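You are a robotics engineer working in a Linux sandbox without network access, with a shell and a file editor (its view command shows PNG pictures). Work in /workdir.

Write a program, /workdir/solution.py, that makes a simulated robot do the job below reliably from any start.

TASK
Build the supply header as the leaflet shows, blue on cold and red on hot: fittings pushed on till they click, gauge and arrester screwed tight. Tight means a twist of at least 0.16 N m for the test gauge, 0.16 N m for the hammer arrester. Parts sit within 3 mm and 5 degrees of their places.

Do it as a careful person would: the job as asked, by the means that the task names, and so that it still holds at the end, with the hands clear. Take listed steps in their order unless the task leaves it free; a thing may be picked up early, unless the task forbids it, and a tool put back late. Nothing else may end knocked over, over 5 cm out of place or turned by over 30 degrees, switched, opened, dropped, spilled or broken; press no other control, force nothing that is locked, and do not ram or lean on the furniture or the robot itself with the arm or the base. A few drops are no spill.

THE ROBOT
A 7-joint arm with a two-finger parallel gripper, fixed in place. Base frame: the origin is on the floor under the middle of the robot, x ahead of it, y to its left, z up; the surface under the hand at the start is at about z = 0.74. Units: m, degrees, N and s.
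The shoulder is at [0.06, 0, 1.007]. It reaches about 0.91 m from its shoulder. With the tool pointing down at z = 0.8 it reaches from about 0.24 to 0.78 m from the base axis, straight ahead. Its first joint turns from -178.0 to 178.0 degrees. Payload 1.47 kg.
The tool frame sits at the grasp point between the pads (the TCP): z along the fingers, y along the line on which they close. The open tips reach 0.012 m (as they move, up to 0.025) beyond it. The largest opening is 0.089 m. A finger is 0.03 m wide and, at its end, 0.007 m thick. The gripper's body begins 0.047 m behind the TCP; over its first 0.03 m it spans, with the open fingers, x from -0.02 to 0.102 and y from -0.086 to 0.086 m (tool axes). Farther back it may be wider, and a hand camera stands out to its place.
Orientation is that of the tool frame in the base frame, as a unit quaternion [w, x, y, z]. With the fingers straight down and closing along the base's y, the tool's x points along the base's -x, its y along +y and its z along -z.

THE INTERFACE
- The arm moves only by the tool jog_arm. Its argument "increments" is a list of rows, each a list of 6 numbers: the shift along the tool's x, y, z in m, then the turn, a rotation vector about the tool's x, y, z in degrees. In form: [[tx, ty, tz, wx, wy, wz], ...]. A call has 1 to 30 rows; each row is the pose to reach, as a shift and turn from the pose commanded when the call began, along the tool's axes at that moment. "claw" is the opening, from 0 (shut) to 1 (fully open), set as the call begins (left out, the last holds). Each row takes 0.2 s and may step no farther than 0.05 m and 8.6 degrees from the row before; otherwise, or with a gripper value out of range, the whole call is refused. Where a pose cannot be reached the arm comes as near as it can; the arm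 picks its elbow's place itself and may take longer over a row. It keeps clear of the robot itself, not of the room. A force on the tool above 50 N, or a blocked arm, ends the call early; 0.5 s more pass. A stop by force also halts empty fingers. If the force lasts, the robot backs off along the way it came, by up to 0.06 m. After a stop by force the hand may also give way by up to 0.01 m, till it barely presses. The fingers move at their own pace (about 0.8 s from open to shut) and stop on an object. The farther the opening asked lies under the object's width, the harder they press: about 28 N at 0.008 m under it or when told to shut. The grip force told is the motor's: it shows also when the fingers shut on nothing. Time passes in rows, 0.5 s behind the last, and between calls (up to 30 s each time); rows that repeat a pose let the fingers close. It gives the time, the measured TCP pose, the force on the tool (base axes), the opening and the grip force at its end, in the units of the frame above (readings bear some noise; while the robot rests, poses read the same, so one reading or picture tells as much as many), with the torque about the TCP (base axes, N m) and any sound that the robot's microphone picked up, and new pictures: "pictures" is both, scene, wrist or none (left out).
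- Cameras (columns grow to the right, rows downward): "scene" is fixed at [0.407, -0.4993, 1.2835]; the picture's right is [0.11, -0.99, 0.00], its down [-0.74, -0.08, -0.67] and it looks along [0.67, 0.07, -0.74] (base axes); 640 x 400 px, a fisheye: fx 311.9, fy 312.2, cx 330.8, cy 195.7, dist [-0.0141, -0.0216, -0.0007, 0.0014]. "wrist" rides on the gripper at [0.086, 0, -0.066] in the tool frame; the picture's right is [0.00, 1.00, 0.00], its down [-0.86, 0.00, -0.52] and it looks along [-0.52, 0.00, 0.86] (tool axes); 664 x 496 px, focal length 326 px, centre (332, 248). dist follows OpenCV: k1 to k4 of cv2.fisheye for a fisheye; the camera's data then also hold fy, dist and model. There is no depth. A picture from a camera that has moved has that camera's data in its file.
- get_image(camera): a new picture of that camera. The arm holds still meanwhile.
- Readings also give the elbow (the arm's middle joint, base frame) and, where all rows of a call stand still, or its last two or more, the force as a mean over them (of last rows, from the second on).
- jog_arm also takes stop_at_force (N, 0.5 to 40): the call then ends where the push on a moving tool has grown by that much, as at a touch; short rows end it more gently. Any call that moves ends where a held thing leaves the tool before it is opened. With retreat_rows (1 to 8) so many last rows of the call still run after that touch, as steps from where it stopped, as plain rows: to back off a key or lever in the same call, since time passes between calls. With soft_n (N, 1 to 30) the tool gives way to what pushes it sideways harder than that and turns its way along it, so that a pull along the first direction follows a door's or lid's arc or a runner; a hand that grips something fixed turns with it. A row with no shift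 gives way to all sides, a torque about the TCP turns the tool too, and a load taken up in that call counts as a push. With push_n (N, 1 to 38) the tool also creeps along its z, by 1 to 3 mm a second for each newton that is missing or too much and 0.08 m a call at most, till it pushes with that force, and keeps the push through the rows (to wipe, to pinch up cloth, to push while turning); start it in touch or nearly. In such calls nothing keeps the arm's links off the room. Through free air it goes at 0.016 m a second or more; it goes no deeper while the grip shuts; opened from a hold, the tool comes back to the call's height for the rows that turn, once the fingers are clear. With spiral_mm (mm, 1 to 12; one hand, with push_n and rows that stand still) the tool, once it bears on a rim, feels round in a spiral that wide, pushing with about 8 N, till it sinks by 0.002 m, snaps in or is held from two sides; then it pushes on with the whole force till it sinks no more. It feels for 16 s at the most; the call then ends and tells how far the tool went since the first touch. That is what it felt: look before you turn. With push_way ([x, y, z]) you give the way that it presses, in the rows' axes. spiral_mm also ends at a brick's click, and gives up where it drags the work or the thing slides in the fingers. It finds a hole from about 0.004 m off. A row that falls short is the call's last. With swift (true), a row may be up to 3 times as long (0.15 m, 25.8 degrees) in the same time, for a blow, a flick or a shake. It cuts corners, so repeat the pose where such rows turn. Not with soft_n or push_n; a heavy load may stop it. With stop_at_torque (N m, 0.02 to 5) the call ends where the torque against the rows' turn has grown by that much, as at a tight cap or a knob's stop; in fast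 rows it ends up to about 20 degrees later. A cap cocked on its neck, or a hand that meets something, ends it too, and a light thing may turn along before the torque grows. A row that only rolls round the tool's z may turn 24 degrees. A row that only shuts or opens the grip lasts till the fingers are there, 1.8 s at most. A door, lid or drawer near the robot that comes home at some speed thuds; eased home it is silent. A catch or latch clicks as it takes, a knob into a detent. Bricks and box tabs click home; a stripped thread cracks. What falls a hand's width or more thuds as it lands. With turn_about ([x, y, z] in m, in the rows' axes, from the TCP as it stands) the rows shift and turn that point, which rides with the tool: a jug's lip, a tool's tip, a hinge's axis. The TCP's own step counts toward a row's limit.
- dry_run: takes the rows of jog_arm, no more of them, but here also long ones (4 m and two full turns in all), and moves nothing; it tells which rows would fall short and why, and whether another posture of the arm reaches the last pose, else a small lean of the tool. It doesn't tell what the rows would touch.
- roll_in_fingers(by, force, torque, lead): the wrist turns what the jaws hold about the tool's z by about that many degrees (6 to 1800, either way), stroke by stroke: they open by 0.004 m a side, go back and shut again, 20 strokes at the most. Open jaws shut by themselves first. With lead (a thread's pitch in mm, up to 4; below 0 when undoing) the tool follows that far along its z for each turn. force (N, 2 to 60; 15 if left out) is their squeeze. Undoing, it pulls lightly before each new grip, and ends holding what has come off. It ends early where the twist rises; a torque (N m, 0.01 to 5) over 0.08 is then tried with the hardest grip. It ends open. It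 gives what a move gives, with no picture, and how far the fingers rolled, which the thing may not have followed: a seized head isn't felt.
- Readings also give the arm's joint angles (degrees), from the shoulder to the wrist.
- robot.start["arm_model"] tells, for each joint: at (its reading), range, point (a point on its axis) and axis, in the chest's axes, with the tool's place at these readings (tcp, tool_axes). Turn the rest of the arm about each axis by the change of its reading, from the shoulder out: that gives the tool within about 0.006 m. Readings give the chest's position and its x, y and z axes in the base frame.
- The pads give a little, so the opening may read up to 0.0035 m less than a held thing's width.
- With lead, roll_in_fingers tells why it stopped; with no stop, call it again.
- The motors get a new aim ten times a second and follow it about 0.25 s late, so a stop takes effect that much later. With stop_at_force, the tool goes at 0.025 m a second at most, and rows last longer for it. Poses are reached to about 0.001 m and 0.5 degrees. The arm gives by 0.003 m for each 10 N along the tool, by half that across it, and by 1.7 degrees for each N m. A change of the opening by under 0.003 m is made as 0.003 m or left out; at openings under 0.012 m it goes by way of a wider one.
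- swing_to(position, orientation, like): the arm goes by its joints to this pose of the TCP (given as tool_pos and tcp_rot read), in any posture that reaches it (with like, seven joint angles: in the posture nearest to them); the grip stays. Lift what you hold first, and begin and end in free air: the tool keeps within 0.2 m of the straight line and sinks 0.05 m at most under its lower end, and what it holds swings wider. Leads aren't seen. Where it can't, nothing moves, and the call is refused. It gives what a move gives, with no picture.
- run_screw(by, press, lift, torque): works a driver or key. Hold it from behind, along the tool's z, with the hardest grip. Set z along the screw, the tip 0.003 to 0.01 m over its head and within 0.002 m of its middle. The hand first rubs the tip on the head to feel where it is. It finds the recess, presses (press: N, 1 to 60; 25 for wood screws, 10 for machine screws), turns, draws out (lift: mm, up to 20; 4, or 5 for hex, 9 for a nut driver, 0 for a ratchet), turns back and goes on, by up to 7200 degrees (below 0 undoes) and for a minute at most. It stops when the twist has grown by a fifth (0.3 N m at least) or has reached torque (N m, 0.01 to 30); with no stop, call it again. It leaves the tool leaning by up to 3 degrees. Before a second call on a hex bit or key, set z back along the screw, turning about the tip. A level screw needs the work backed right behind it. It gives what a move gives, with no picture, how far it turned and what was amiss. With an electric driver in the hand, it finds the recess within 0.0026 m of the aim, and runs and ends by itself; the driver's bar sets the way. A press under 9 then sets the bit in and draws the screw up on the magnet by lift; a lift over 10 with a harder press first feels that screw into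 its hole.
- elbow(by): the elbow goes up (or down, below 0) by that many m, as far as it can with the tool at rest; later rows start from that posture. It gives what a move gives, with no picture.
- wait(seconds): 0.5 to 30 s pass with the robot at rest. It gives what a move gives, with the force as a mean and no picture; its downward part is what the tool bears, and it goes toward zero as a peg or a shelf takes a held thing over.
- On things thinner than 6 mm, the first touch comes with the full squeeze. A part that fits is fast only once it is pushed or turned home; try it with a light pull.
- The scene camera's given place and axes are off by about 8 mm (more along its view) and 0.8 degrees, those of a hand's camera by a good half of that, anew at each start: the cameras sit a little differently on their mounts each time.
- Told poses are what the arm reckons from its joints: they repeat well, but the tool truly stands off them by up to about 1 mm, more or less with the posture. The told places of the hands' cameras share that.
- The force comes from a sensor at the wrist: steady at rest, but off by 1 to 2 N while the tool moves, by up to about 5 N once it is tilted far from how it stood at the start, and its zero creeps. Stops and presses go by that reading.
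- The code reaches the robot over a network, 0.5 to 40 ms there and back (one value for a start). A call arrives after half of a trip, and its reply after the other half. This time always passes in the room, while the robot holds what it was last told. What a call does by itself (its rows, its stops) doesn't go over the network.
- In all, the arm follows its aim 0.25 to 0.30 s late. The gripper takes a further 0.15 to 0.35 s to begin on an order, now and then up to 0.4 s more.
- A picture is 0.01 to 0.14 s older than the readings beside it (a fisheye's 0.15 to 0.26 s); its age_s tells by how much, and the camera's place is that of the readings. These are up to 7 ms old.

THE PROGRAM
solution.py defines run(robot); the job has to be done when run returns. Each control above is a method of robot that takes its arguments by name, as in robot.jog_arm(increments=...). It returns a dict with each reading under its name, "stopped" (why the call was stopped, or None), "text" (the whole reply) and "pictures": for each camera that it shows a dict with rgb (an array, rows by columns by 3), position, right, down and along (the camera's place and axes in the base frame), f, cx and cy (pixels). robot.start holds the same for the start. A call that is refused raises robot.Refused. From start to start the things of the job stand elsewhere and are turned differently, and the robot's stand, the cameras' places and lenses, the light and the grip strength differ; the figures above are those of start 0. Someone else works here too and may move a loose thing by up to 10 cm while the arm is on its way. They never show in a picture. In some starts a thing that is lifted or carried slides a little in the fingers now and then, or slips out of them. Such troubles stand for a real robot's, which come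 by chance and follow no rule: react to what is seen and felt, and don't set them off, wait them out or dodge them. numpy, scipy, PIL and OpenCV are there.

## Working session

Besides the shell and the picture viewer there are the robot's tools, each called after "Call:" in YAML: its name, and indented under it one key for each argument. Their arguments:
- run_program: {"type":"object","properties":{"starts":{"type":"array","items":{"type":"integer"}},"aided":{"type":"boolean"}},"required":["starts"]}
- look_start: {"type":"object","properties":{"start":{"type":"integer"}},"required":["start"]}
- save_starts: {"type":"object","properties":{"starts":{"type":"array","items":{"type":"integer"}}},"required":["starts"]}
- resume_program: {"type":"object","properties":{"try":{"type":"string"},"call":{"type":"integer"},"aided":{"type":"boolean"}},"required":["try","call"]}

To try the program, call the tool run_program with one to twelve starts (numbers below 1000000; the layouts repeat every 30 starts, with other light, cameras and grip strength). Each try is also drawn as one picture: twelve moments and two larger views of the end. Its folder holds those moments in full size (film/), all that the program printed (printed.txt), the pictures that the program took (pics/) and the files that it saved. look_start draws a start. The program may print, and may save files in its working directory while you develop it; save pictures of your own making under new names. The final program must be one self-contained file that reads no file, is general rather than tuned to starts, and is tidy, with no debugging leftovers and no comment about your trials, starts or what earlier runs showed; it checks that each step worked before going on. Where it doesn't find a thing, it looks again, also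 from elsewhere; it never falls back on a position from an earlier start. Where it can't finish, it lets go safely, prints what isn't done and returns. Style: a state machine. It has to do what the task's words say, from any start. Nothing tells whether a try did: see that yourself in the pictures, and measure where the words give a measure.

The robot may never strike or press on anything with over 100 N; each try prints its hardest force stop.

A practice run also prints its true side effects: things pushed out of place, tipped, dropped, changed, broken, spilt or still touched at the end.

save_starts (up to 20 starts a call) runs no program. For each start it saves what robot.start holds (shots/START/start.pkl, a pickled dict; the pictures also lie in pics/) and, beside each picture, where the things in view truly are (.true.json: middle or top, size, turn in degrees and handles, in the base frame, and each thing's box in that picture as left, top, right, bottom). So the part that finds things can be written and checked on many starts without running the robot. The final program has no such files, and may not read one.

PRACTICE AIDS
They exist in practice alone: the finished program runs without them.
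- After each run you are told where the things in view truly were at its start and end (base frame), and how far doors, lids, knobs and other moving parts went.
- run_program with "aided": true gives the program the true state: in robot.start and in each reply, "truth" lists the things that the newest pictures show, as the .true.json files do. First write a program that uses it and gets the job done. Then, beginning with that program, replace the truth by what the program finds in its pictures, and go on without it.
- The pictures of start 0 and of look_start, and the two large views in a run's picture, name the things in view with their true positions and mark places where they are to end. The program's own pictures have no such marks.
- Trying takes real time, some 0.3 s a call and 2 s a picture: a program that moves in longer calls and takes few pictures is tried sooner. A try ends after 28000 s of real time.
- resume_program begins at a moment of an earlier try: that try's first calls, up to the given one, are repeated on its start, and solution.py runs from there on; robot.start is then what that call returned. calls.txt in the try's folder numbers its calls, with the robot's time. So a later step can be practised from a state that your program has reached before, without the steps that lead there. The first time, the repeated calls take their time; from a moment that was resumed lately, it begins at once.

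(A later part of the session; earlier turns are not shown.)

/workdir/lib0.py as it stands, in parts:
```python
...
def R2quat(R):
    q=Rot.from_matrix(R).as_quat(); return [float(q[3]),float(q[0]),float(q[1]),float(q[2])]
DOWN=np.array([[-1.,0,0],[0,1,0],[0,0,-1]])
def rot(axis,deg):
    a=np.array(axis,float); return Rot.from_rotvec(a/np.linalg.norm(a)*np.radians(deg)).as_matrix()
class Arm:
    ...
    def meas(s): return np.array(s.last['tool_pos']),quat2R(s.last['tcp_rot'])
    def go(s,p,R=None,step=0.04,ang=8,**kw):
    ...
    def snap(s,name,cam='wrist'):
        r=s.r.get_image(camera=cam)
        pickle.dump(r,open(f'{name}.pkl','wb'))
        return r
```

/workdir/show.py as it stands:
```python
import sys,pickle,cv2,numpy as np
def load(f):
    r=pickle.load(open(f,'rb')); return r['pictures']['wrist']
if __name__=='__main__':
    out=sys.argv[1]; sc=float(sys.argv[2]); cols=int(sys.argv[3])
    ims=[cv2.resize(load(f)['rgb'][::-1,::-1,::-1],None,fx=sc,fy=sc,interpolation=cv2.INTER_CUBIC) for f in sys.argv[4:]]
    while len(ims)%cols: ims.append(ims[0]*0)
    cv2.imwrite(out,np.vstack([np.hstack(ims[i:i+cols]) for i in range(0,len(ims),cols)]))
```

```bash
cd /workdir; cat > kin.py <<'E'
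import numpy as np
from scipy.spatial.transform import Rotation as Rot
J_POINT=np.array([[0.06,0,1.007],[0.06,0,1.007],[0.06,0,1.3],[0.1125,0,1.3],[0.035,0,1.6425],[0.035,0,1.6425],[-0.041,0,1.7395],[-0.041,0,1.8893]])
J_RANGE=np.radians([[-175,175],[-116,118],[-175,175],[-3,181],[-175,175],[-95,178],[-175,175]])
def fk(q):
    q=np.atleast_2d(q); n=len(q)
    R=np.tile(np.eye(3),(n,1,1)); p=np.tile(J_POINT[0],(n,1)); pts=[];axes=[]
    for i in range(7):
        c,s=np.cos(q[:,i]),np.sin(q[:,i]); M=np.zeros((n,3,3))
        a,b,k=(0,1,2) if i%2==0 else (2,0,1)
        M[:,a,a]=M[:,b,b]=c; M[:,b,a]=s; M[:,a,b]=-s; M[:,k,k]=1
        pts.append(p); axes.append(R[:,:,k]); R=R@M; p=p+R@(J_POINT[i+1]-J_POINT[i])
    return p,R*[-1,-1,1],np.stack(pts,1),np.stack(axes,1)
def ik(p,R,q0=None,iters=40):
    p=np.atleast_2d(p); R=R.reshape(-1,3,3); n=len(p)
    if q0 is None:
        az=np.arctan2(p[:,1],p[:,0]-0.06)
        q=np.tile(np.radians([0,20,0,90,0,60,0]),(n,1)); q[:,0]=az
        _,R0,_,_=fk(q); M=R0.transpose(0,2,1)@R
        q[:,6]=np.arctan2(M[:,1,0]-M[:,0,1],M[:,0,0]+M[:,1,1])
    else: q=np.array(np.broadcast_to(q0,(n,7)))
    for it in range(iters):
        t,T,P,A=fk(q)
        e=np.c_[p-t,0.2*Rot.from_matrix(R@T.transpose(0,2,1)).as_rotvec()]
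        J=np.concatenate([np.cross(A,t[:,None]-P),0.2*A],2).transpose(0,2,1)
        if q0 is None: J[:,:,2]=0
        dq=(J.transpose(0,2,1)@np.linalg.solve(J@J.transpose(0,2,1)+1e-4*np.eye(6),e[...,None]))[...,0]
        q=q+dq/np.maximum(1,np.abs(dq).max(1,keepdims=True)/0.3)
        q[:,3]=np.maximum(q[:,3],np.radians(26))
    return q,np.linalg.norm(e,axis=1)
E
cat lib0.py kin.py > solution.py; cat >> solution.py <<'E'
def run(robot):
    a=Arm(robot)
    y0=-0.11
    CAM=np.array([0.086,0,-0.066])
    def J(): return np.array(a.last['joint angles'])
    def swing(p,R):
        q,e=ik(np.array(p),R); q=np.degrees(q[0]); q[6]=(q[6]+180)%360-180
        t0=a.last['t']
        a.last=robot.swing_to(position=list(map(float,p)),orientation=R2quat(R),like=list(map(float,q)))
        a.p,a.R=a.meas()
        print('swing',q.round(1),e.round(4),J(),(a.p-p).round(4),a.last['t']-t0,a.last['stopped'])
    OUT=rot([0,0,1],180)@DOWN
    def view(tgt,dist,yaw,pitch=0):
        R=rot([0,0,1],yaw)@OUT@rot([0,1,0],pitch)
        d=R@np.array([-0.4,0,0.917])
        return np.array(tgt)-dist*d-R@CAM,R
    p,R=view([0.62,y0,0.8],0.3,120); swing(p,R); print(a.last['text']); a.snap('c0')
    for i,(yaw,pitch,dist) in enumerate([(90,10,0.3),(45,15,0.3),(0,15,0.3),(-45,10,0.28),(-90,10,0.3),(-135,0,0.28),(-170,-10,0.26)]):
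        p,R=view([0.62,y0,0.8],dist,yaw,pitch); a.go(p,R); print(J(),(a.meas()[0]-p).round(4)); a.snap(f'c{i+1}')
    for i,(y,yaw,pitch) in enumerate([(0.1,-150,0),(0.1,-90,10),(0.0,-90,10),(-0.1,-90,10),(-0.1,0,10),(-0.1,90,10),(0,90,10),(0.1,90,10)]):
        p,R=view([0.62,y0+y,0.8],0.2,yaw,pitch); a.go(p,R); print(J(),(a.meas()[0]-p).round(4)); a.snap(f'd{i}')
    print(robot.dry_run(increments=[[0.3,0,0,0,0,0]])['text'])
    # scene camera
    R=rot([0,0,1],90)@OUT@rot([0,1,0],-75)
    swing(np.array([0.45,-0.15,1.15]),R); a.snap('s0')
E
```

```text
(no output)
```

Call:
run_program:
  starts: [0]

```text
start 0: the program ran to its end; ended at 36 s after 35 calls; force stops 0; side effects: none; picture: runs/005_start0/film.png
truly, at the start (base frame, m): blue shut-off valve middle [0.736, -0.012, 0.751], turned 30.0 degrees; blue pipe tail middle [0.7, 0.24, 0.785], turned -90.0 degrees; brass end cap middle [0.42, 0.005, 0.754], turned -61.0 degrees; blue shut-off valve middle [0.677, 0.35, 0.751], turned -73.0 degrees; blue pipe tail middle [0.7, 0.19, 0.785], turned -90.0 degrees; brass end cap middle [0.499, 0.188, 0.754], turned -77.0 degrees; brass end cap middle [0.538, 0.355, 0.754], turned 24.0 degrees; test gauge middle [0.722, -0.093, 0.764], turned -108.0 degrees; red shut-off valve middle [0.744, -0.211, 0.751], turned -104.0 degrees; red pipe tail middle [0.7, -0.46, 0.785], turned -90.0 degrees; brass end cap middle [0.413, -0.105, 0.754], turned -75.0 degrees; red shut-off valve middle [0.594, -0.412, 0.751], turned 21.0 degrees; red pipe tail middle [0.7, -0.41, 0.785], turned -90.0 degrees; brass end cap middle [0.648, -0.524, 0.754], turned 95.0 degrees; brass end cap middle [0.747, -0.294, 0.754], turned 60.0 degrees; hammer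 arrester middle [0.411, -0.504, 0.754], turned 40.0 degrees
truly, at the end (base frame, m): blue shut-off valve middle [0.736, -0.012, 0.751], turned 30.0 degrees; blue pipe tail middle [0.7, 0.24, 0.785], turned -90.0 degrees; brass end cap middle [0.42, 0.005, 0.754], turned -61.0 degrees; blue shut-off valve middle [0.677, 0.35, 0.751], turned -73.0 degrees; blue pipe tail middle [0.7, 0.19, 0.785], turned -90.0 degrees; brass end cap middle [0.499, 0.188, 0.754], turned -77.0 degrees; brass end cap middle [0.538, 0.355, 0.754], turned 24.0 degrees; test gauge middle [0.722, -0.093, 0.764], turned -108.0 degrees; red shut-off valve middle [0.744, -0.211, 0.751], turned -104.0 degrees; red pipe tail middle [0.7, -0.46, 0.785], turned -90.0 degrees; brass end cap middle [0.413, -0.105, 0.754], turned -75.0 degrees; red shut-off valve middle [0.594, -0.412, 0.751], turned 21.0 degrees; red pipe tail middle [0.7, -0.41, 0.785], turned -90.0 degrees; brass end cap middle [0.648, -0.524, 0.754], turned 95.0 degrees; brass end cap middle [0.747, -0.294, 0.754], turned 60.0 degrees; hammer arrester middle [0.411, -0.504, 0.754], turned 40.0 degrees
swing [  -8.4   14.1    0.    92.3   -0.    73.6 -128.4] [0.] [ -11.5   13.9    3.5   92.6   -0.9   73.3 -127.8] [-0.0002  0.0007  0.0003] 5.8 None
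t: 5.8
tool_pos: [0.6028, -0.0799, 1.0094]
tcp_rot: [0.002, 0.5, 0.866, 0.001]
wrist_force: [0.3, -0.1, -0.2]
ft_torque: [0.02, 0.05, -0.01]
opening: 0.0887
grasp_force: 0.1
joint angles: [-11.5, 13.9, 3.5, 92.6, -0.9, 73.3, -127.8]
elbow: [0.1791, -0.021, 1.2789]
chest position: [-0.0, 0.0001, 1.007]
chest axes: [[1.0, 0.0, 0.0], [0.0, 1.0, 0.0], [0.0, 0.0, 1.0]]
[-1.520e+01  2.160e+01 -1.000e-01  8.130e+01  9.600e+00  8.040e+01
 -1.072e+02] [ 0.0006 -0.0006  0.0002]
[-13.7  10.8  -4.7  99.   15.9  64.7 -69.3] [ 0.0001 -0.0008 -0.0006]
[ -7.2   3.5  -5.8 110.    4.8  52.2 -15.3] [ 0.0001 -0.0013  0.0003]
[ -1.9  11.5  -7.4 100.9  -5.2  59.9  38.3] [ 0.0005 -0.0006  0.0001]
[  5.8  18.  -15.5  88.2  -5.2  73.1  82.6] [ 0.0001 -0.0008 -0.0008]
[  4.1  17.3 -20.6  92.1   6.4  72.1 117.4] [-0.0001 -0.0007  0.0004]
[  8.2   4.9 -23.3 114.2   7.4  52.5 151. ] [-0.0002 -0.001  -0.0001]
[ 13.3  21.6 -16.3  98.    6.4  61.6 145. ] [ 0.0001 -0.001  -0.0005]
[13.4 20.8 -9.4 99.2 -7.6 61.5 98.2] [-0.0002 -0.0002 -0.0001]
[  5.9  20.9 -12.6  99.9  -6.4  59.1  87.4] [-0.0001  0.     -0.0006]
[ -2.2  24.4 -15.1  95.5  -4.   58.5  76.2] [ 0.0001  0.0003 -0.0008]
[-22.   16.5  -0.7 107.4   5.5  47.5 -26.2] [ 0.0004  0.     -0.0006]
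[ -35.3   33.9   12.4   79.2    2.5   72.  -115.4] [-0.0008 -0.0012 -0.0006]
[ -29.7   26.2   15.1   91.7    3.4   65.9 -107.4] [ 0.     -0.0016 -0.0004]
[-22.9  22.1  18.1  98.4   3.7  61.9 -97.9] [ 0.0005 -0.001  -0.0001]
every row is in reach
swing [ 14.  -13.1   0.  125.5 -70.7  96.7 -64.6] [0.] [ 12.8 -13.    1.  125.4 -70.5  96.7 -64.9] [-0.0002  0.0003  0.0002] 3.1000000000000014 None
```

```bash
cd /workdir; D=runs/005_start0; python3 show.py tmp/a.png 0.75 4 $D/c{0,1,2,3,4,5,6,7}.pkl $D/d{0,1,2,3,4,5,6}.pkl $D/s0.pkl
```

```text
(no output)
```

View /workdir/tmp/a.png

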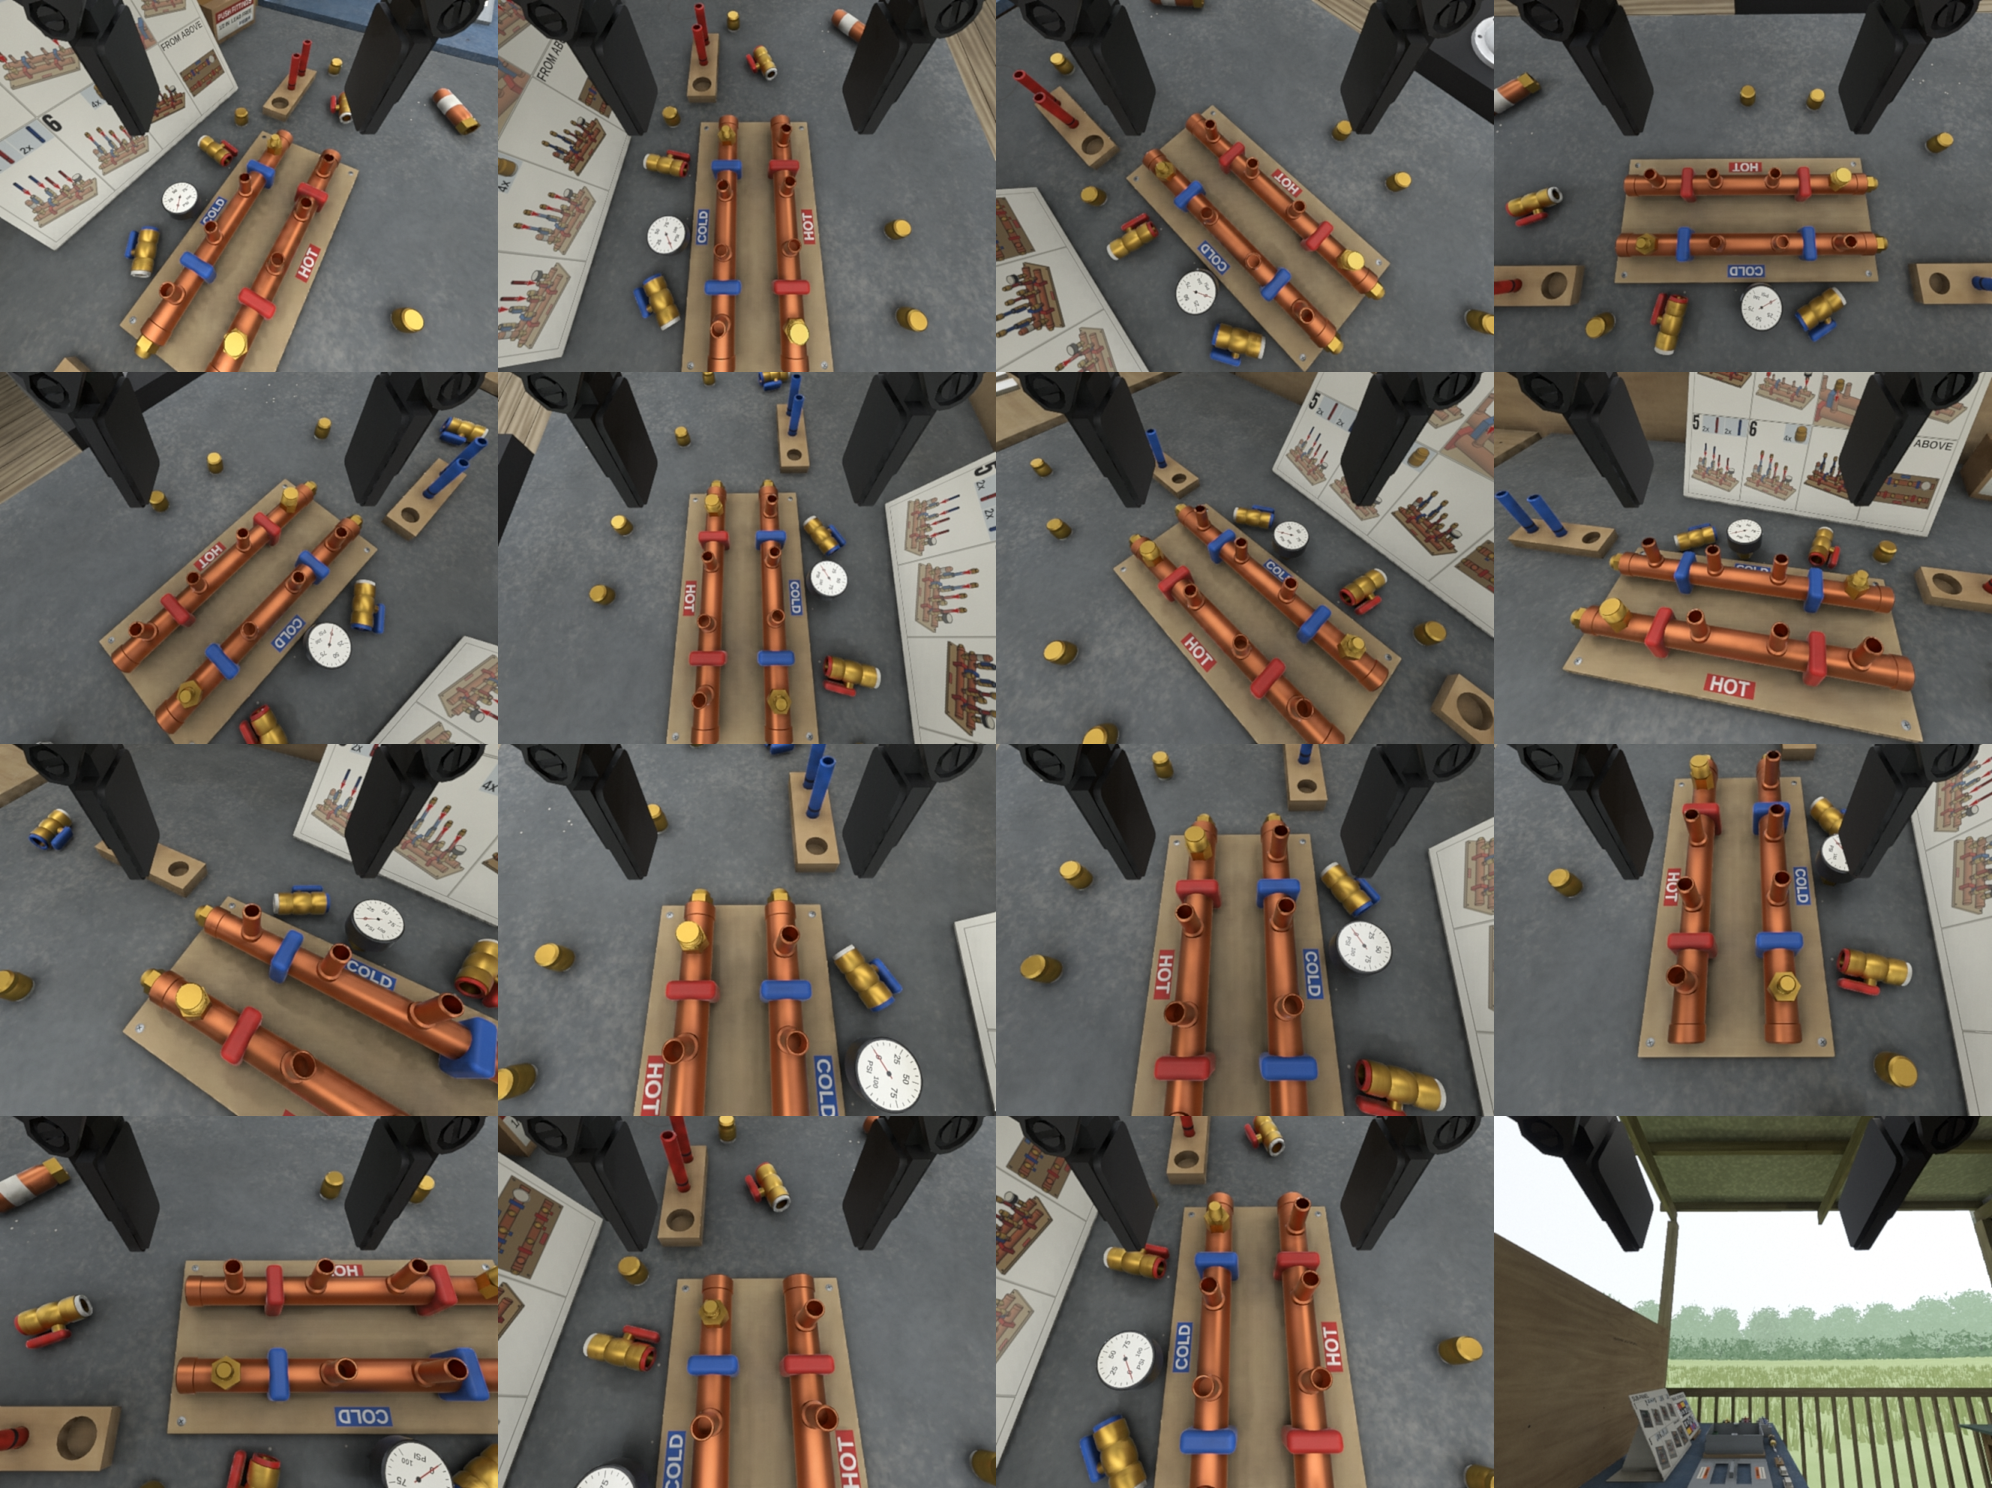

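```bash
cd /workdir; cat > ba.py <<'E'
import pickle,cv2,numpy as np,itertools,time
from scipy.spatial.transform import Rotation as Rot
from scipy.optimize import least_squares
np.set_printoptions(precision=4,suppress=True,linewidth=150)
def load(f): return pickle.load(open(f,'rb'))['pictures']['wrist']
def pose(p): return np.array(p['position']),np.array([p['right'],p['down'],p['along']]).T
def feats(p):
    g=cv2.cvtColor(p['rgb'],cv2.COLOR_RGB2GRAY)
    k,d=cv2.SIFT_create(3000,contrastThreshold=0.01,enable_precise_upscale=True).detectAndCompute(g,None)
    return np.array([x.pt for x in k]),d
def calibrate(pics,extra=False,verbose=True):
    F=[feats(p) for p in pics]; M=[]
    for i,j in itertools.combinations(range(len(pics)),2):
        for a,b in cv2.BFMatcher().knnMatch(F[i][1],F[j][1],k=2):
            if a.distance<0.7*b.distance and np.linalg.norm(F[i][0][a.queryIdx]-F[j][0][a.trainIdx])>5: M.append((i,j,*F[i][0][a.queryIdx],*F[j][0][a.trainIdx]))
    M=np.array(M); I,Jx=M[:,0].astype(int),M[:,1].astype(int)
    C=np.array([pose(p)[0] for p in pics]); R=np.array([pose(p)[1] for p in pics]); f=pics[0]['f']
    def rays(x,idx,uv):
        u=(uv-[332+x[7],248+x[8]])/(f*(1+x[6])); u=u*(1+x[9]*(u**2).sum(1,keepdims=True))
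        Rr=R@Rot.from_rotvec(x[3:6]).as_matrix()
        d=np.einsum('nij,nj->ni',Rr[idx],np.c_[u,np.ones(len(u))])
        return (C+R@x[:3])[idx],d/np.linalg.norm(d,axis=1,keepdims=True)
    def res(x,m):
        x=np.r_[x,np.zeros(10-len(x))]
        o1,d1=rays(x,I[m],M[m,2:4]); o2,d2=rays(x,Jx[m],M[m,4:6]); b=o2-o1; b/=np.linalg.norm(b,axis=1,keepdims=True)
        return f*(np.cross(d1,d2)*b).sum(1)/np.sqrt((np.cross(b,d1)**2).sum(1)+(np.cross(b,d2)**2).sum(1))
    x=np.zeros(6); m=np.ones(len(M),bool)
    for thr in (15,5,2,1.5):
        m=np.abs(res(x,np.ones(len(M),bool)))<thr
        if thr==2 and extra: x=np.r_[x,0,0,0,0]
        x=least_squares(res,x,args=(m,),loss='soft_l1',f_scale=thr/4,x_scale='jac').x
    if verbose: print(len(M),m.sum(),'rms',np.std(res(x,m)).round(3),'t mm',x[:3]*1000,'deg',np.degrees(x[3:6]),x[6:])
    return x
if __name__=='__main__':
    D='runs/005_start0/'
    P=[load(D+f'c{i}.pkl') for i in range(8)]+[load(D+f'd{i}.pkl') for i in range(8)]
    x=calibrate(P); np.save('cal0.npy',x); calibrate(P,True); calibrate(P[:8]); calibrate(P[8:]); calibrate(P[1:8:2]); calibrate(P[0:8:2])
E
time python3 ba.py
```

```text
20397 13548 rms 0.411 t mm [ 0.4386  0.5324 -1.3759] deg [0.137  0.5116 0.3119] []
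20397 13573 rms 0.378 t mm [ 0.2262  0.7051 -1.4825] deg [0.0863 0.3733 0.34  ] [ 0.0006 -1.1193  0.5159 -0.0002]
6898 5061 rms 0.303 t mm [ 1.1286  0.3563 -2.637 ] deg [0.0819 0.4037 0.3629] []
3136 1888 rms 0.442 t mm [ 0.0467  0.6658 -2.6625] deg [0.0331 0.5714 0.3672] []
1234 908 rms 0.308 t mm [ 0.941   0.0942 -3.7075] deg [0.064  0.4608 0.2609] []
1298 813 rms 0.308 t mm [ 1.7657  0.6006 -2.0238] deg [0.1058 0.2332 0.6669] []
real	0m30.508s
user	0m54.449s
sys	0m0.816s
```

```bash
cd /workdir; cat > ortho.py <<'E'
from ba import *
def cam(p,x):
    C,R=pose(p); return C+R@x[:3],R@Rot.from_rotvec(x[3:6]).as_matrix()
def ortho(p,x,o,u,v,w,h,s=4000,grid=0.01):
    C,R=cam(p,x); U,V=np.meshgrid(np.arange(int(w*s))/s,np.arange(int(h*s))/s)
    X=(np.array(o)+U[...,None]*np.array(u)+V[...,None]*np.array(v)-C)@R
    im=cv2.remap(p['rgb'],(X[...,0]/X[...,2]*p['f']+332).astype('f4'),(X[...,1]/X[...,2]*p['f']+248).astype('f4'),cv2.INTER_CUBIC)[...,::-1].copy()
    if grid:
        for a in np.arange(0,w,grid):
            for b in np.arange(0,h,grid): cv2.circle(im,(int(a*s),int(b*s)),1,(0,255,0),-1)
    return im
def tri(obs,x):
    A=0;b=0
    for p,uv in obs:
        C,R=cam(p,x); d=R@np.r_[(np.array(uv)-[332,248])/p['f'],1]; d/=np.linalg.norm(d); M=np.eye(3)-np.outer(d,d); A=A+M; b=b+M@C
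    return np.linalg.solve(A,b)
if __name__=='__main__':
    x=np.load('cal0.npy'); D='runs/004_start0/'
    P=[load(D+f'l{i}.pkl') for i in range(4)]
    def uv(X,Y): return (663-((X%996)+.5)/1.5+.5,495-((Y%744)+.5)/1.5+.5)
    print('TL',tri([(P[0],uv(332,146)),(P[1],uv(1417,149)),(P[3],uv(1134,895))],x))
    print('BL',tri([(P[0],uv(302,517)),(P[1],uv(1369,680)),(P[2],uv(193,1424)),(P[3],uv(1008,1422))],x))
    print('TR',tri([(P[0],uv(876,143)),(P[3],uv(1843,878))],x))
    b0=load(D+'b0.pkl')
    print('BR',tri([(P[0],uv(886,558)),(b0,uv(853,187))],x))
    b1,b2=load(D+'b1.pkl'),load(D+'b2.pkl')
    print('cold1',tri([(b0,uv(288,361)),(b1,uv(1461,321))],x))
    print('cold2',tri([(b0,uv(428,361)),(b1,uv(1645,321)),(b2,uv(164,1071))],x))
    print('cold3',tri([(b0,uv(569,361)),(b1,uv(1828,321)),(b2,uv(346,1069))],x))
    print('gstud',tri([(b0,uv(721,361)),(b2,uv(553,1078))],x))
    print('astud',tri([(b0,uv(271,517)),(b1,uv(1437,521))],x))
    print('hot1',tri([(b0,uv(434,517)),(b1,uv(1712,508)),(b2,uv(68,1257))],x))
    print('hot2',tri([(b0,uv(585,517)),(b1,uv(1958,507)),(b2,uv(312,1255))],x))
    print('hot3',tri([(b0,uv(737,517)),(b2,uv(557,1254))],x))
    print('plate FL',tri([(b0,uv(220,591)),(b1,uv(1291,718))],x),'FR',tri([(b0,uv(790,591)),(b2,uv(718,1463))],x))
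    print('wall',tri([(P[0],uv(92,391)),(P[1],uv(1075,470))],x))
E
python3 ortho.py
```

```text
TL [0.9932 0.0304 1.0039]
BL [0.8433 0.0449 0.7449]
TR [ 0.9486 -0.3852  1.0024]
BR [ 0.8006 -0.3703  0.746 ]
cold1 [0.6498 0.0046 0.8203]
cold2 [ 0.6496 -0.0703  0.8196]
cold3 [ 0.6497 -0.1452  0.8193]
gstud [ 0.6514 -0.2303  0.8115]
astud [0.5691 0.0094 0.812 ]
hot1 [ 0.5697 -0.0754  0.8202]
hot2 [ 0.5699 -0.1503  0.8199]
hot3 [ 0.5697 -0.2251  0.8216]
plate FL [0.5216 0.0634 0.7526] FR [ 0.5221 -0.2835  0.7534]
wall [1.0826 0.3954 0.7326]
```

```bash
cd /workdir
cat lib0.py kin.py > solution.py; cat >> solution.py <<'E'
def run(robot):
    a=Arm(robot)
    y0=-0.11
    CAM=np.array([0.086,0,-0.066])
    def J(): return np.array(a.last['joint angles'])
    def swing(p,R):
        q,e=ik(np.array(p),R); q=np.degrees(q[0]); q[6]=(q[6]+180)%360-180
        a.last=robot.swing_to(position=list(map(float,p)),orientation=R2quat(R),like=list(map(float,q)))
        a.p,a.R=a.meas()
        print('swing',J(),(a.p-p).round(4),a.last['stopped'])
    OUT=rot([0,0,1],180)@DOWN
    o=np.array([0.822,-0.163,0.745]); u=np.array([-0.103,-0.995,0]); up=np.array([0.497,-0.05,0.866]); n=np.cross(u,up); n/=np.linalg.norm(n)
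    def lp(uu,s,roll,d=0.03):
        z=-n; x=up-z*(up@z); x/=np.linalg.norm(x); R=np.c_[x,np.cross(z,x),z]@rot([0,0,1],roll)
        return o+uu*u+s*up+d*n-0.055*R[:,0],R
    swing([0.5,-0.1,1.0],OUT)
    p,R=lp(0.15,0.2,0,0.12); a.go(p,R); 
    p,R=lp(0.15,0.2,0); a.go(p,R); a.snap('l0')
    p,R=lp(0.15,0.2,0,0.1); a.go(p,R); 
    p,R=lp(0.15,0.08,140,0.1); a.go(p,R); 
    p,R=lp(0.15,0.08,140); a.go(p,R); a.snap('l1')
    p,R=lp(0.05,0.08,140); a.go(p,R); a.snap('l2')
    p,R=lp(-0.15,0.08,140); a.go(p,R); a.snap('l3')
    p,R=lp(-0.15,0.08,140,0.2); a.go(p,R); print(J())
    def side(tgt,az,dist,tilt,name,roll=0):
        R=rot([0,0,1],az)@rot([0,1,0],-tilt)@DOWN
        d=R@np.array([-0.3,0,0.954]); p=np.array(tgt)-dist*d-R@CAM
        swing(p+[0,0,0.12],R); a.go(p,R); print(name,p.round(3),(p+R@CAM).round(3)); a.snap(name); a.go(p+[0,0,0.12],R)
    side([0.57,0.0,0.80],25,0.13,50,'s0')
    side([0.57,-0.2,0.80],-45,0.13,50,'s1')
    side([0.65,-0.23,0.80],60,0.13,45,'s2')
    side([0.413,-0.105,0.755],-90,0.10,30,'s3')
    side([0.594,-0.412,0.755],-70,0.11,10,'s4')
    side([0.594,-0.412,0.755],20,0.12,25,'s5')
    side([0.411,-0.504,0.755],130,0.12,0,'s6')
    side([0.411,-0.504,0.755],40,0.16,30,'s7')
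    side([0.7,-0.4,0.78],10,0.16,35,'s8')
E
```

```text
(no output)
```

Call:
run_program:
  starts: [0]

```text
start 0: the program ran to its end; ended at 75 s after 49 calls; force stops 0; side effects: none; picture: runs/006_start0/film.png
truly, at the start (base frame, m): blue shut-off valve middle [0.736, -0.012, 0.751], turned 30.0 degrees; blue pipe tail middle [0.7, 0.24, 0.785], turned -90.0 degrees; brass end cap middle [0.42, 0.005, 0.754], turned -61.0 degrees; blue shut-off valve middle [0.677, 0.35, 0.751], turned -73.0 degrees; blue pipe tail middle [0.7, 0.19, 0.785], turned -90.0 degrees; brass end cap middle [0.499, 0.188, 0.754], turned -77.0 degrees; brass end cap middle [0.538, 0.355, 0.754], turned 24.0 degrees; test gauge middle [0.722, -0.093, 0.764], turned -108.0 degrees; red shut-off valve middle [0.744, -0.211, 0.751], turned -104.0 degrees; red pipe tail middle [0.7, -0.46, 0.785], turned -90.0 degrees; brass end cap middle [0.413, -0.105, 0.754], turned -75.0 degrees; red shut-off valve middle [0.594, -0.412, 0.751], turned 21.0 degrees; red pipe tail middle [0.7, -0.41, 0.785], turned -90.0 degrees; brass end cap middle [0.648, -0.524, 0.754], turned 95.0 degrees; brass end cap middle [0.747, -0.294, 0.754], turned 60.0 degrees; hammer arrester middle [0.411, -0.504, 0.754], turned 40.0 degrees
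truly, at the end (base frame, m): brass end cap middle [0.42, 0.005, 0.754], turned -61.0 degrees; blue shut-off valve middle [0.677, 0.35, 0.751], turned -73.0 degrees; brass end cap middle [0.499, 0.188, 0.754], turned -77.0 degrees; brass end cap middle [0.538, 0.355, 0.754], turned 24.0 degrees; test gauge middle [0.722, -0.093, 0.764], turned -108.0 degrees; red shut-off valve middle [0.744, -0.211, 0.751], turned -104.0 degrees; red pipe tail middle [0.7, -0.46, 0.785], turned -90.0 degrees; brass end cap middle [0.413, -0.105, 0.754], turned -75.0 degrees; red shut-off valve middle [0.594, -0.412, 0.751], turned 21.0 degrees; red pipe tail middle [0.7, -0.41, 0.785], turned -90.0 degrees; brass end cap middle [0.648, -0.524, 0.754], turned 95.0 degrees; brass end cap middle [0.747, -0.294, 0.754], turned 60.0 degrees; hammer arrester middle [0.411, -0.504, 0.754], turned 40.0 degrees; leaflet middle [0.919, -0.173, 0.873], turned -96.0 degrees; fittings carton middle [0.97, -0.57, 0.78], turned -101.0 degrees
swing [-1.350e+01 -4.600e+00  8.000e-01  1.165e+02 -1.000e-01  6.810e+01
 -1.260e+01] [0.0003 0.0003 0.0002] None
[-38.8  56.9  75.2 107.7  51.7 -58.1  58.4]
swing [-3.000e+00 -1.440e+01 -1.000e-01  1.421e+02  7.500e+01  2.200e+01
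  8.700e+01] [-0.0004  0.0004  0.0002] None
s0 [ 0.557 -0.006  0.873] [ 0.461 -0.051  0.85 ]
swing [-15.   -7.1  -4.3 135.  -76.3  20.4 -87.8] [0.0004 0.     0.0002] None
s1 [ 0.56  -0.19   0.873] [ 0.485 -0.115  0.85 ]
swing [-38.4  34.7   1.9  73.5  44.1  82.   72.5] [0.0006 0.     0.0002] None
s2 [ 0.646 -0.237  0.874] [ 0.592 -0.33   0.86 ]
swing [ -7.5 -17.    0.6 144.9 -37.3  54.5 -74.4] [0.0006 0.0002 0.0004] None
s3 [ 0.413 -0.139  0.808] [ 0.413 -0.031  0.823]
swing [ -39.8   47.4    3.2   57.2   -8.1   67.2 -145.1] [ 0.0004 -0.0001  0.0003] None
s4 [ 0.61  -0.455  0.803] [ 0.577 -0.364  0.853]
swing [-40.2  36.4  -2.8  75.5  28.   59.2 105. ] [ 0.0006 -0.0001  0.0001] None
s5 [ 0.617 -0.404  0.82 ] [ 0.518 -0.44   0.844]
swing [-56.1  20.1   0.6  98.1  -0.3  61.9  -5.3] [-0.0005  0.0002 -0.0001] None
s6 [ 0.379 -0.466  0.803] [ 0.434 -0.532  0.869]
swing [-65.8  36.1  -1.7  69.4  29.7  85.1  67.4] [-0.0001  0.0001 -0.0004] None
s7 [ 0.403 -0.511  0.849] [ 0.321 -0.58   0.863]
swing [-39.2  39.1  -0.4  67.6  32.9  53.9 115.2] [ 0.0007 -0.0002  0.0005] None
s8 [ 0.682 -0.403  0.873] [ 0.575 -0.422  0.878]
```

```bash
cd /workdir; python3 - <<'E'
from ortho import *
x=np.load('cal0.npy'); D='runs/006_start0/'
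o=np.array([0.822,-0.163,0.745]); u=np.array([-0.103,-0.995,0]); up=np.array([0.497,-0.05,0.866])
ims=[]
for n,uu,s in (('l0',0.15,0.2),('l1',0.15,0.07),('l2',0.05,0.07)):
    im=ortho(load(D+n+'.pkl'),x,o+(uu-0.055)*u+(s+0.065)*up,u,-up,0.11,0.13,6000,0)
    ims.append(np.clip(im*(235./np.percentile(im,95)),0,255).astype('u1'))
cv2.imwrite('tmp/a.png',np.hstack(ims))
E
D=runs/006_start0; python3 show.py tmp/b.png 1 3 $D/s{0,1,2,3,4,5,6,7,8}.pkl
```

```text
(no output)
```

View /workdir/tmp/a.png

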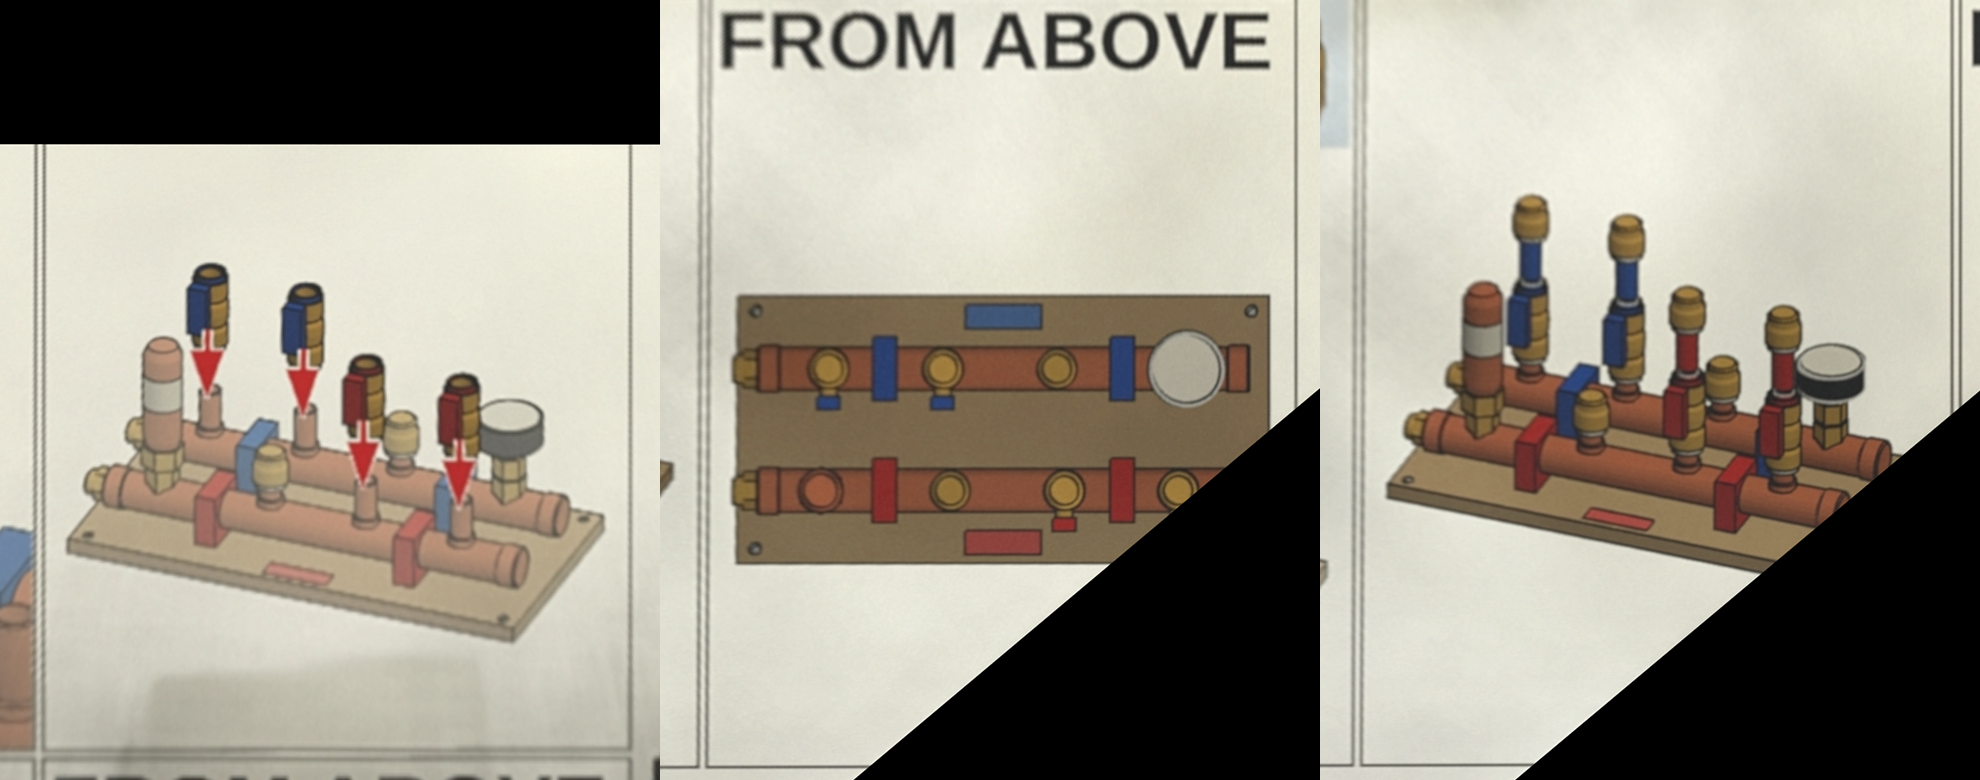

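View /workdir/tmp/b.png

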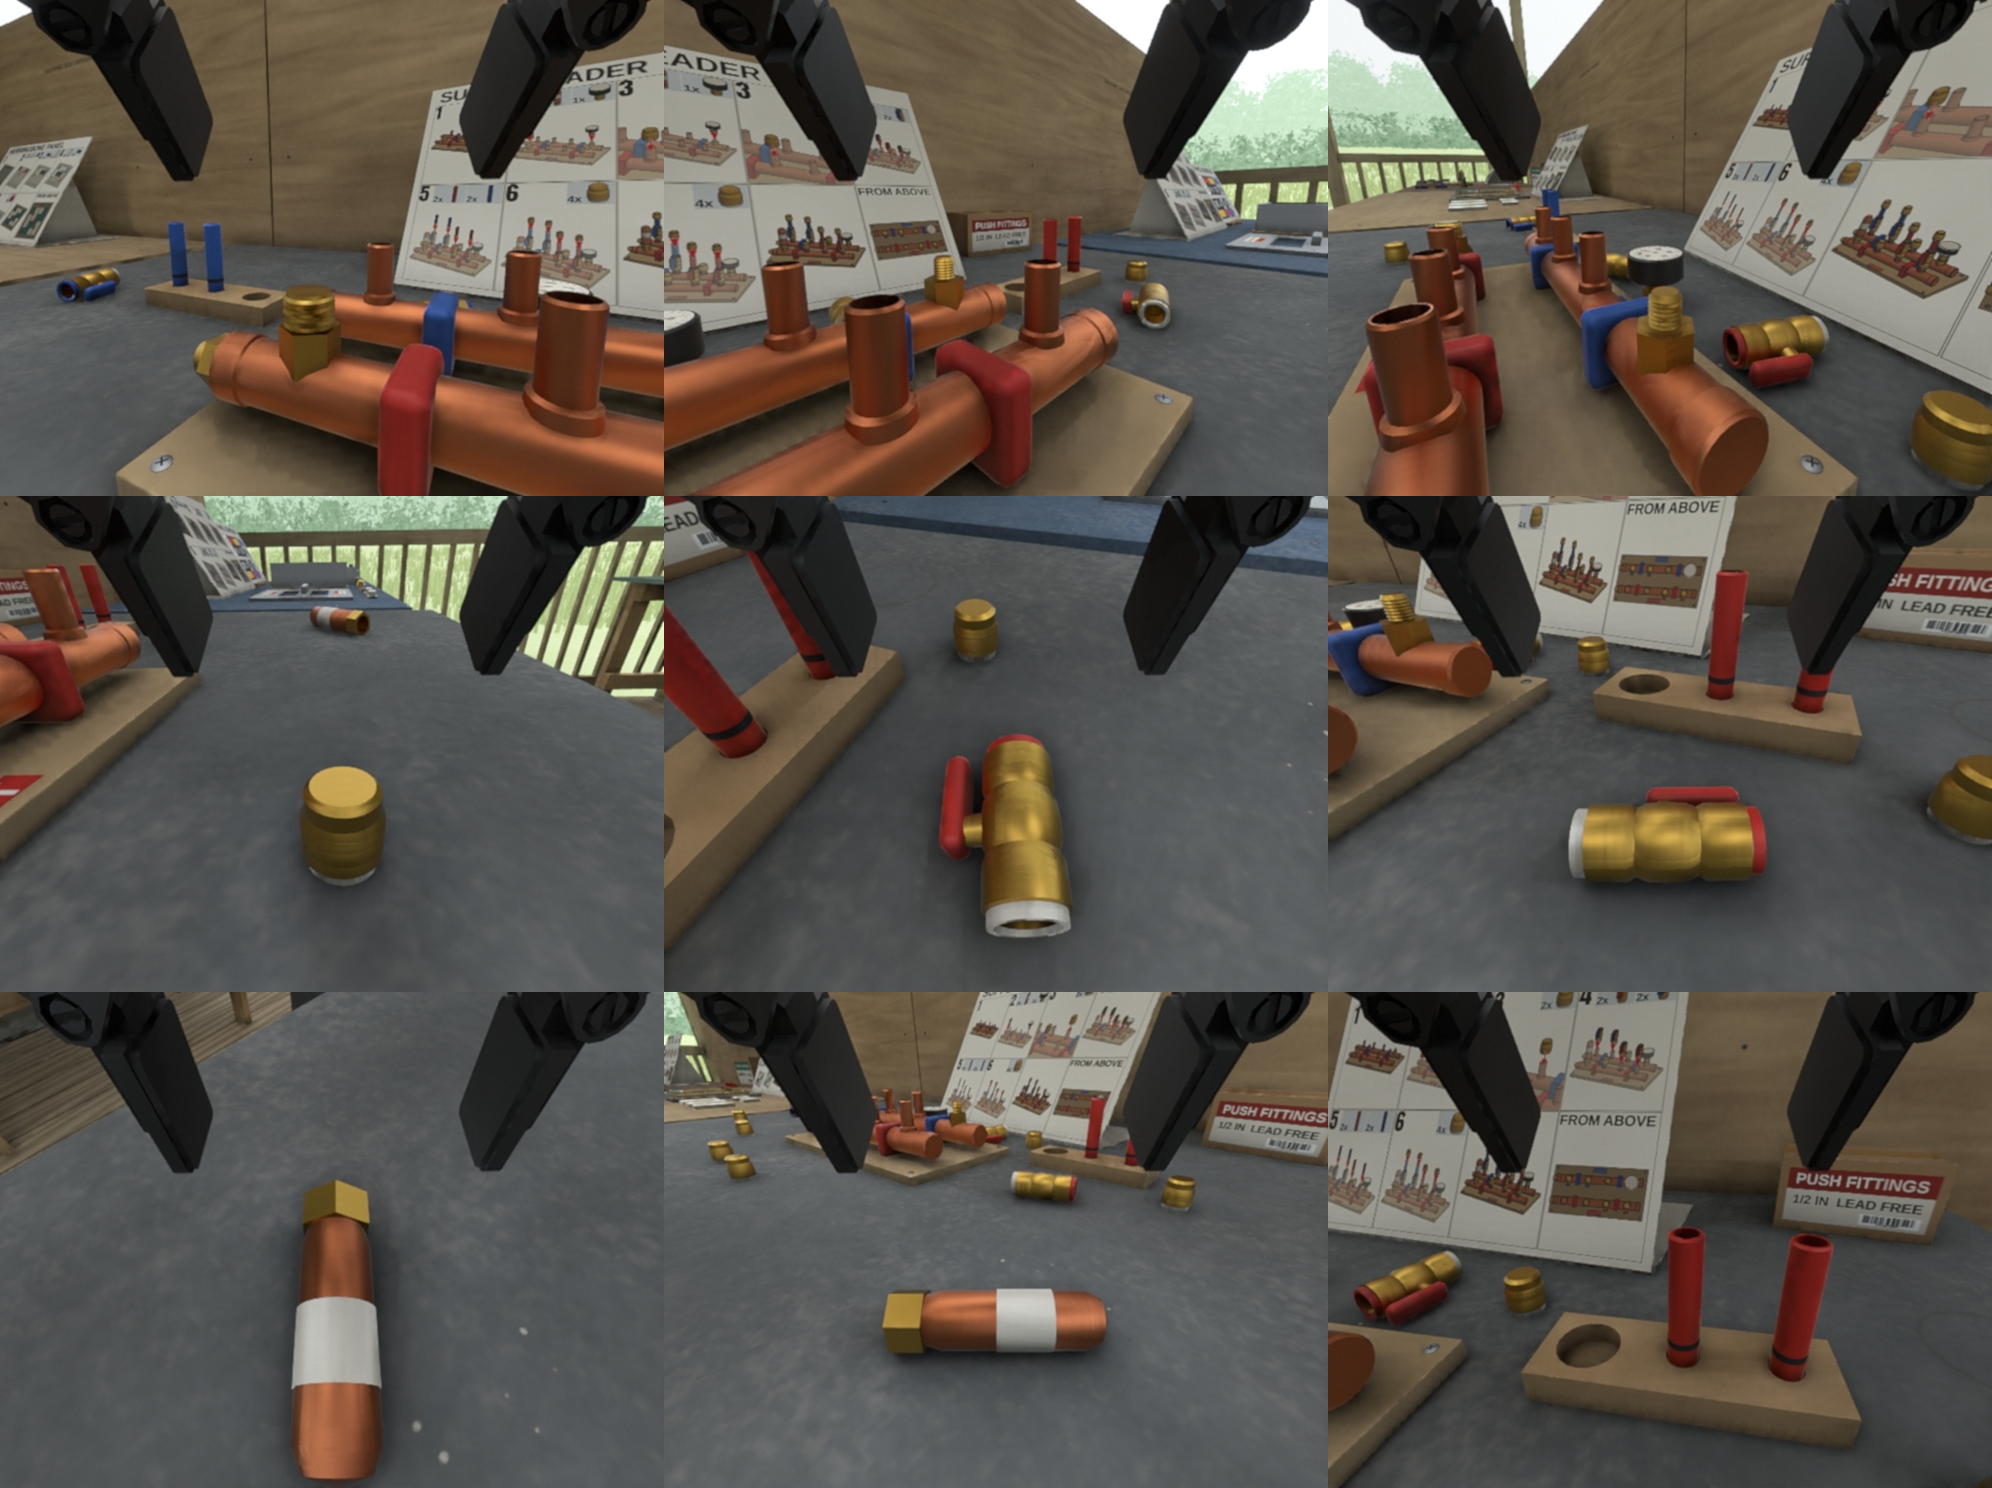

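```bash
cd /workdir
cat > prof.py <<'E'
from ortho import *
def profile(p,x,base,axis,lo,hi,half,s=8000):
    C,R=cam(p,x); axis=np.array(axis,float); axis/=np.linalg.norm(axis); base=np.array(base)
    u=np.cross(axis,C-base); u/=np.linalg.norm(u)
    im=ortho(p,x,base+hi*axis-half*u,u,-axis,2*half,hi-lo,s,0)
    im=np.clip(im*1.5,0,255).astype('u1')
    for a in np.arange(np.ceil(lo*200)/200,hi,0.005):
        for b in np.arange(-half,half,0.005): cv2.circle(im,(int((b+half)*s),int((hi-a)*s)),1,(0,255,0),-1)
        cv2.putText(im,str(round(a*1000)),(0,int((hi-a)*s)),0,0.4,(255,255,0))
    return im
def cat(ims):
    h=max(i.shape[0] for i in ims); return np.hstack([np.vstack([i,np.zeros((h-i.shape[0],i.shape[1],3),'u1')]) for i in ims])
if __name__=='__main__':
    x=np.load('cal0.npy'); D='runs/006_start0/'; L=lambda n:load(D+n+'.pkl')
    def ax(y): return np.array([np.sin(np.radians(y)),-np.cos(np.radians(y)),0])
    Z=[0,0,1]
    a=np.vstack([profile(L('s3'),x,[0.413,-0.105,0.74],Z,-0.012,0.04,0.02),profile(L('s0'),x,[0.57,0.01,0.74],Z,0.02,0.085,0.02)])
    b=np.vstack([profile(L('s1'),x,[0.57,-0.15,0.74],Z,0.03,0.085,0.02),profile(L('s2'),x,[0.65,-0.23,0.74],Z,0.02,0.085,0.02)])
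    cv2.imwrite('tmp/a.png',cat([a,b,profile(L('s5'),x,[0.594,-0.412,0.753]-0.031*ax(21)-0.007*ax(111),ax(21),-0.01,0.075,0.025),
      profile(load('runs/005_start0/d7.pkl'),x,[0.736,-0.012,0.753]-0.031*ax(210)+0.007*ax(120),ax(210),-0.01,0.075,0.035),
      profile(L('s7'),x,[0.411,-0.504,0.7545]-0.051*ax(40),ax(40),-0.01,0.11,0.02),
      profile(L('s8'),x,[0.7,-0.41,0.745],Z,-0.01,0.09,0.015)]))
E
python3 prof.py
```

```text
(no output)
```

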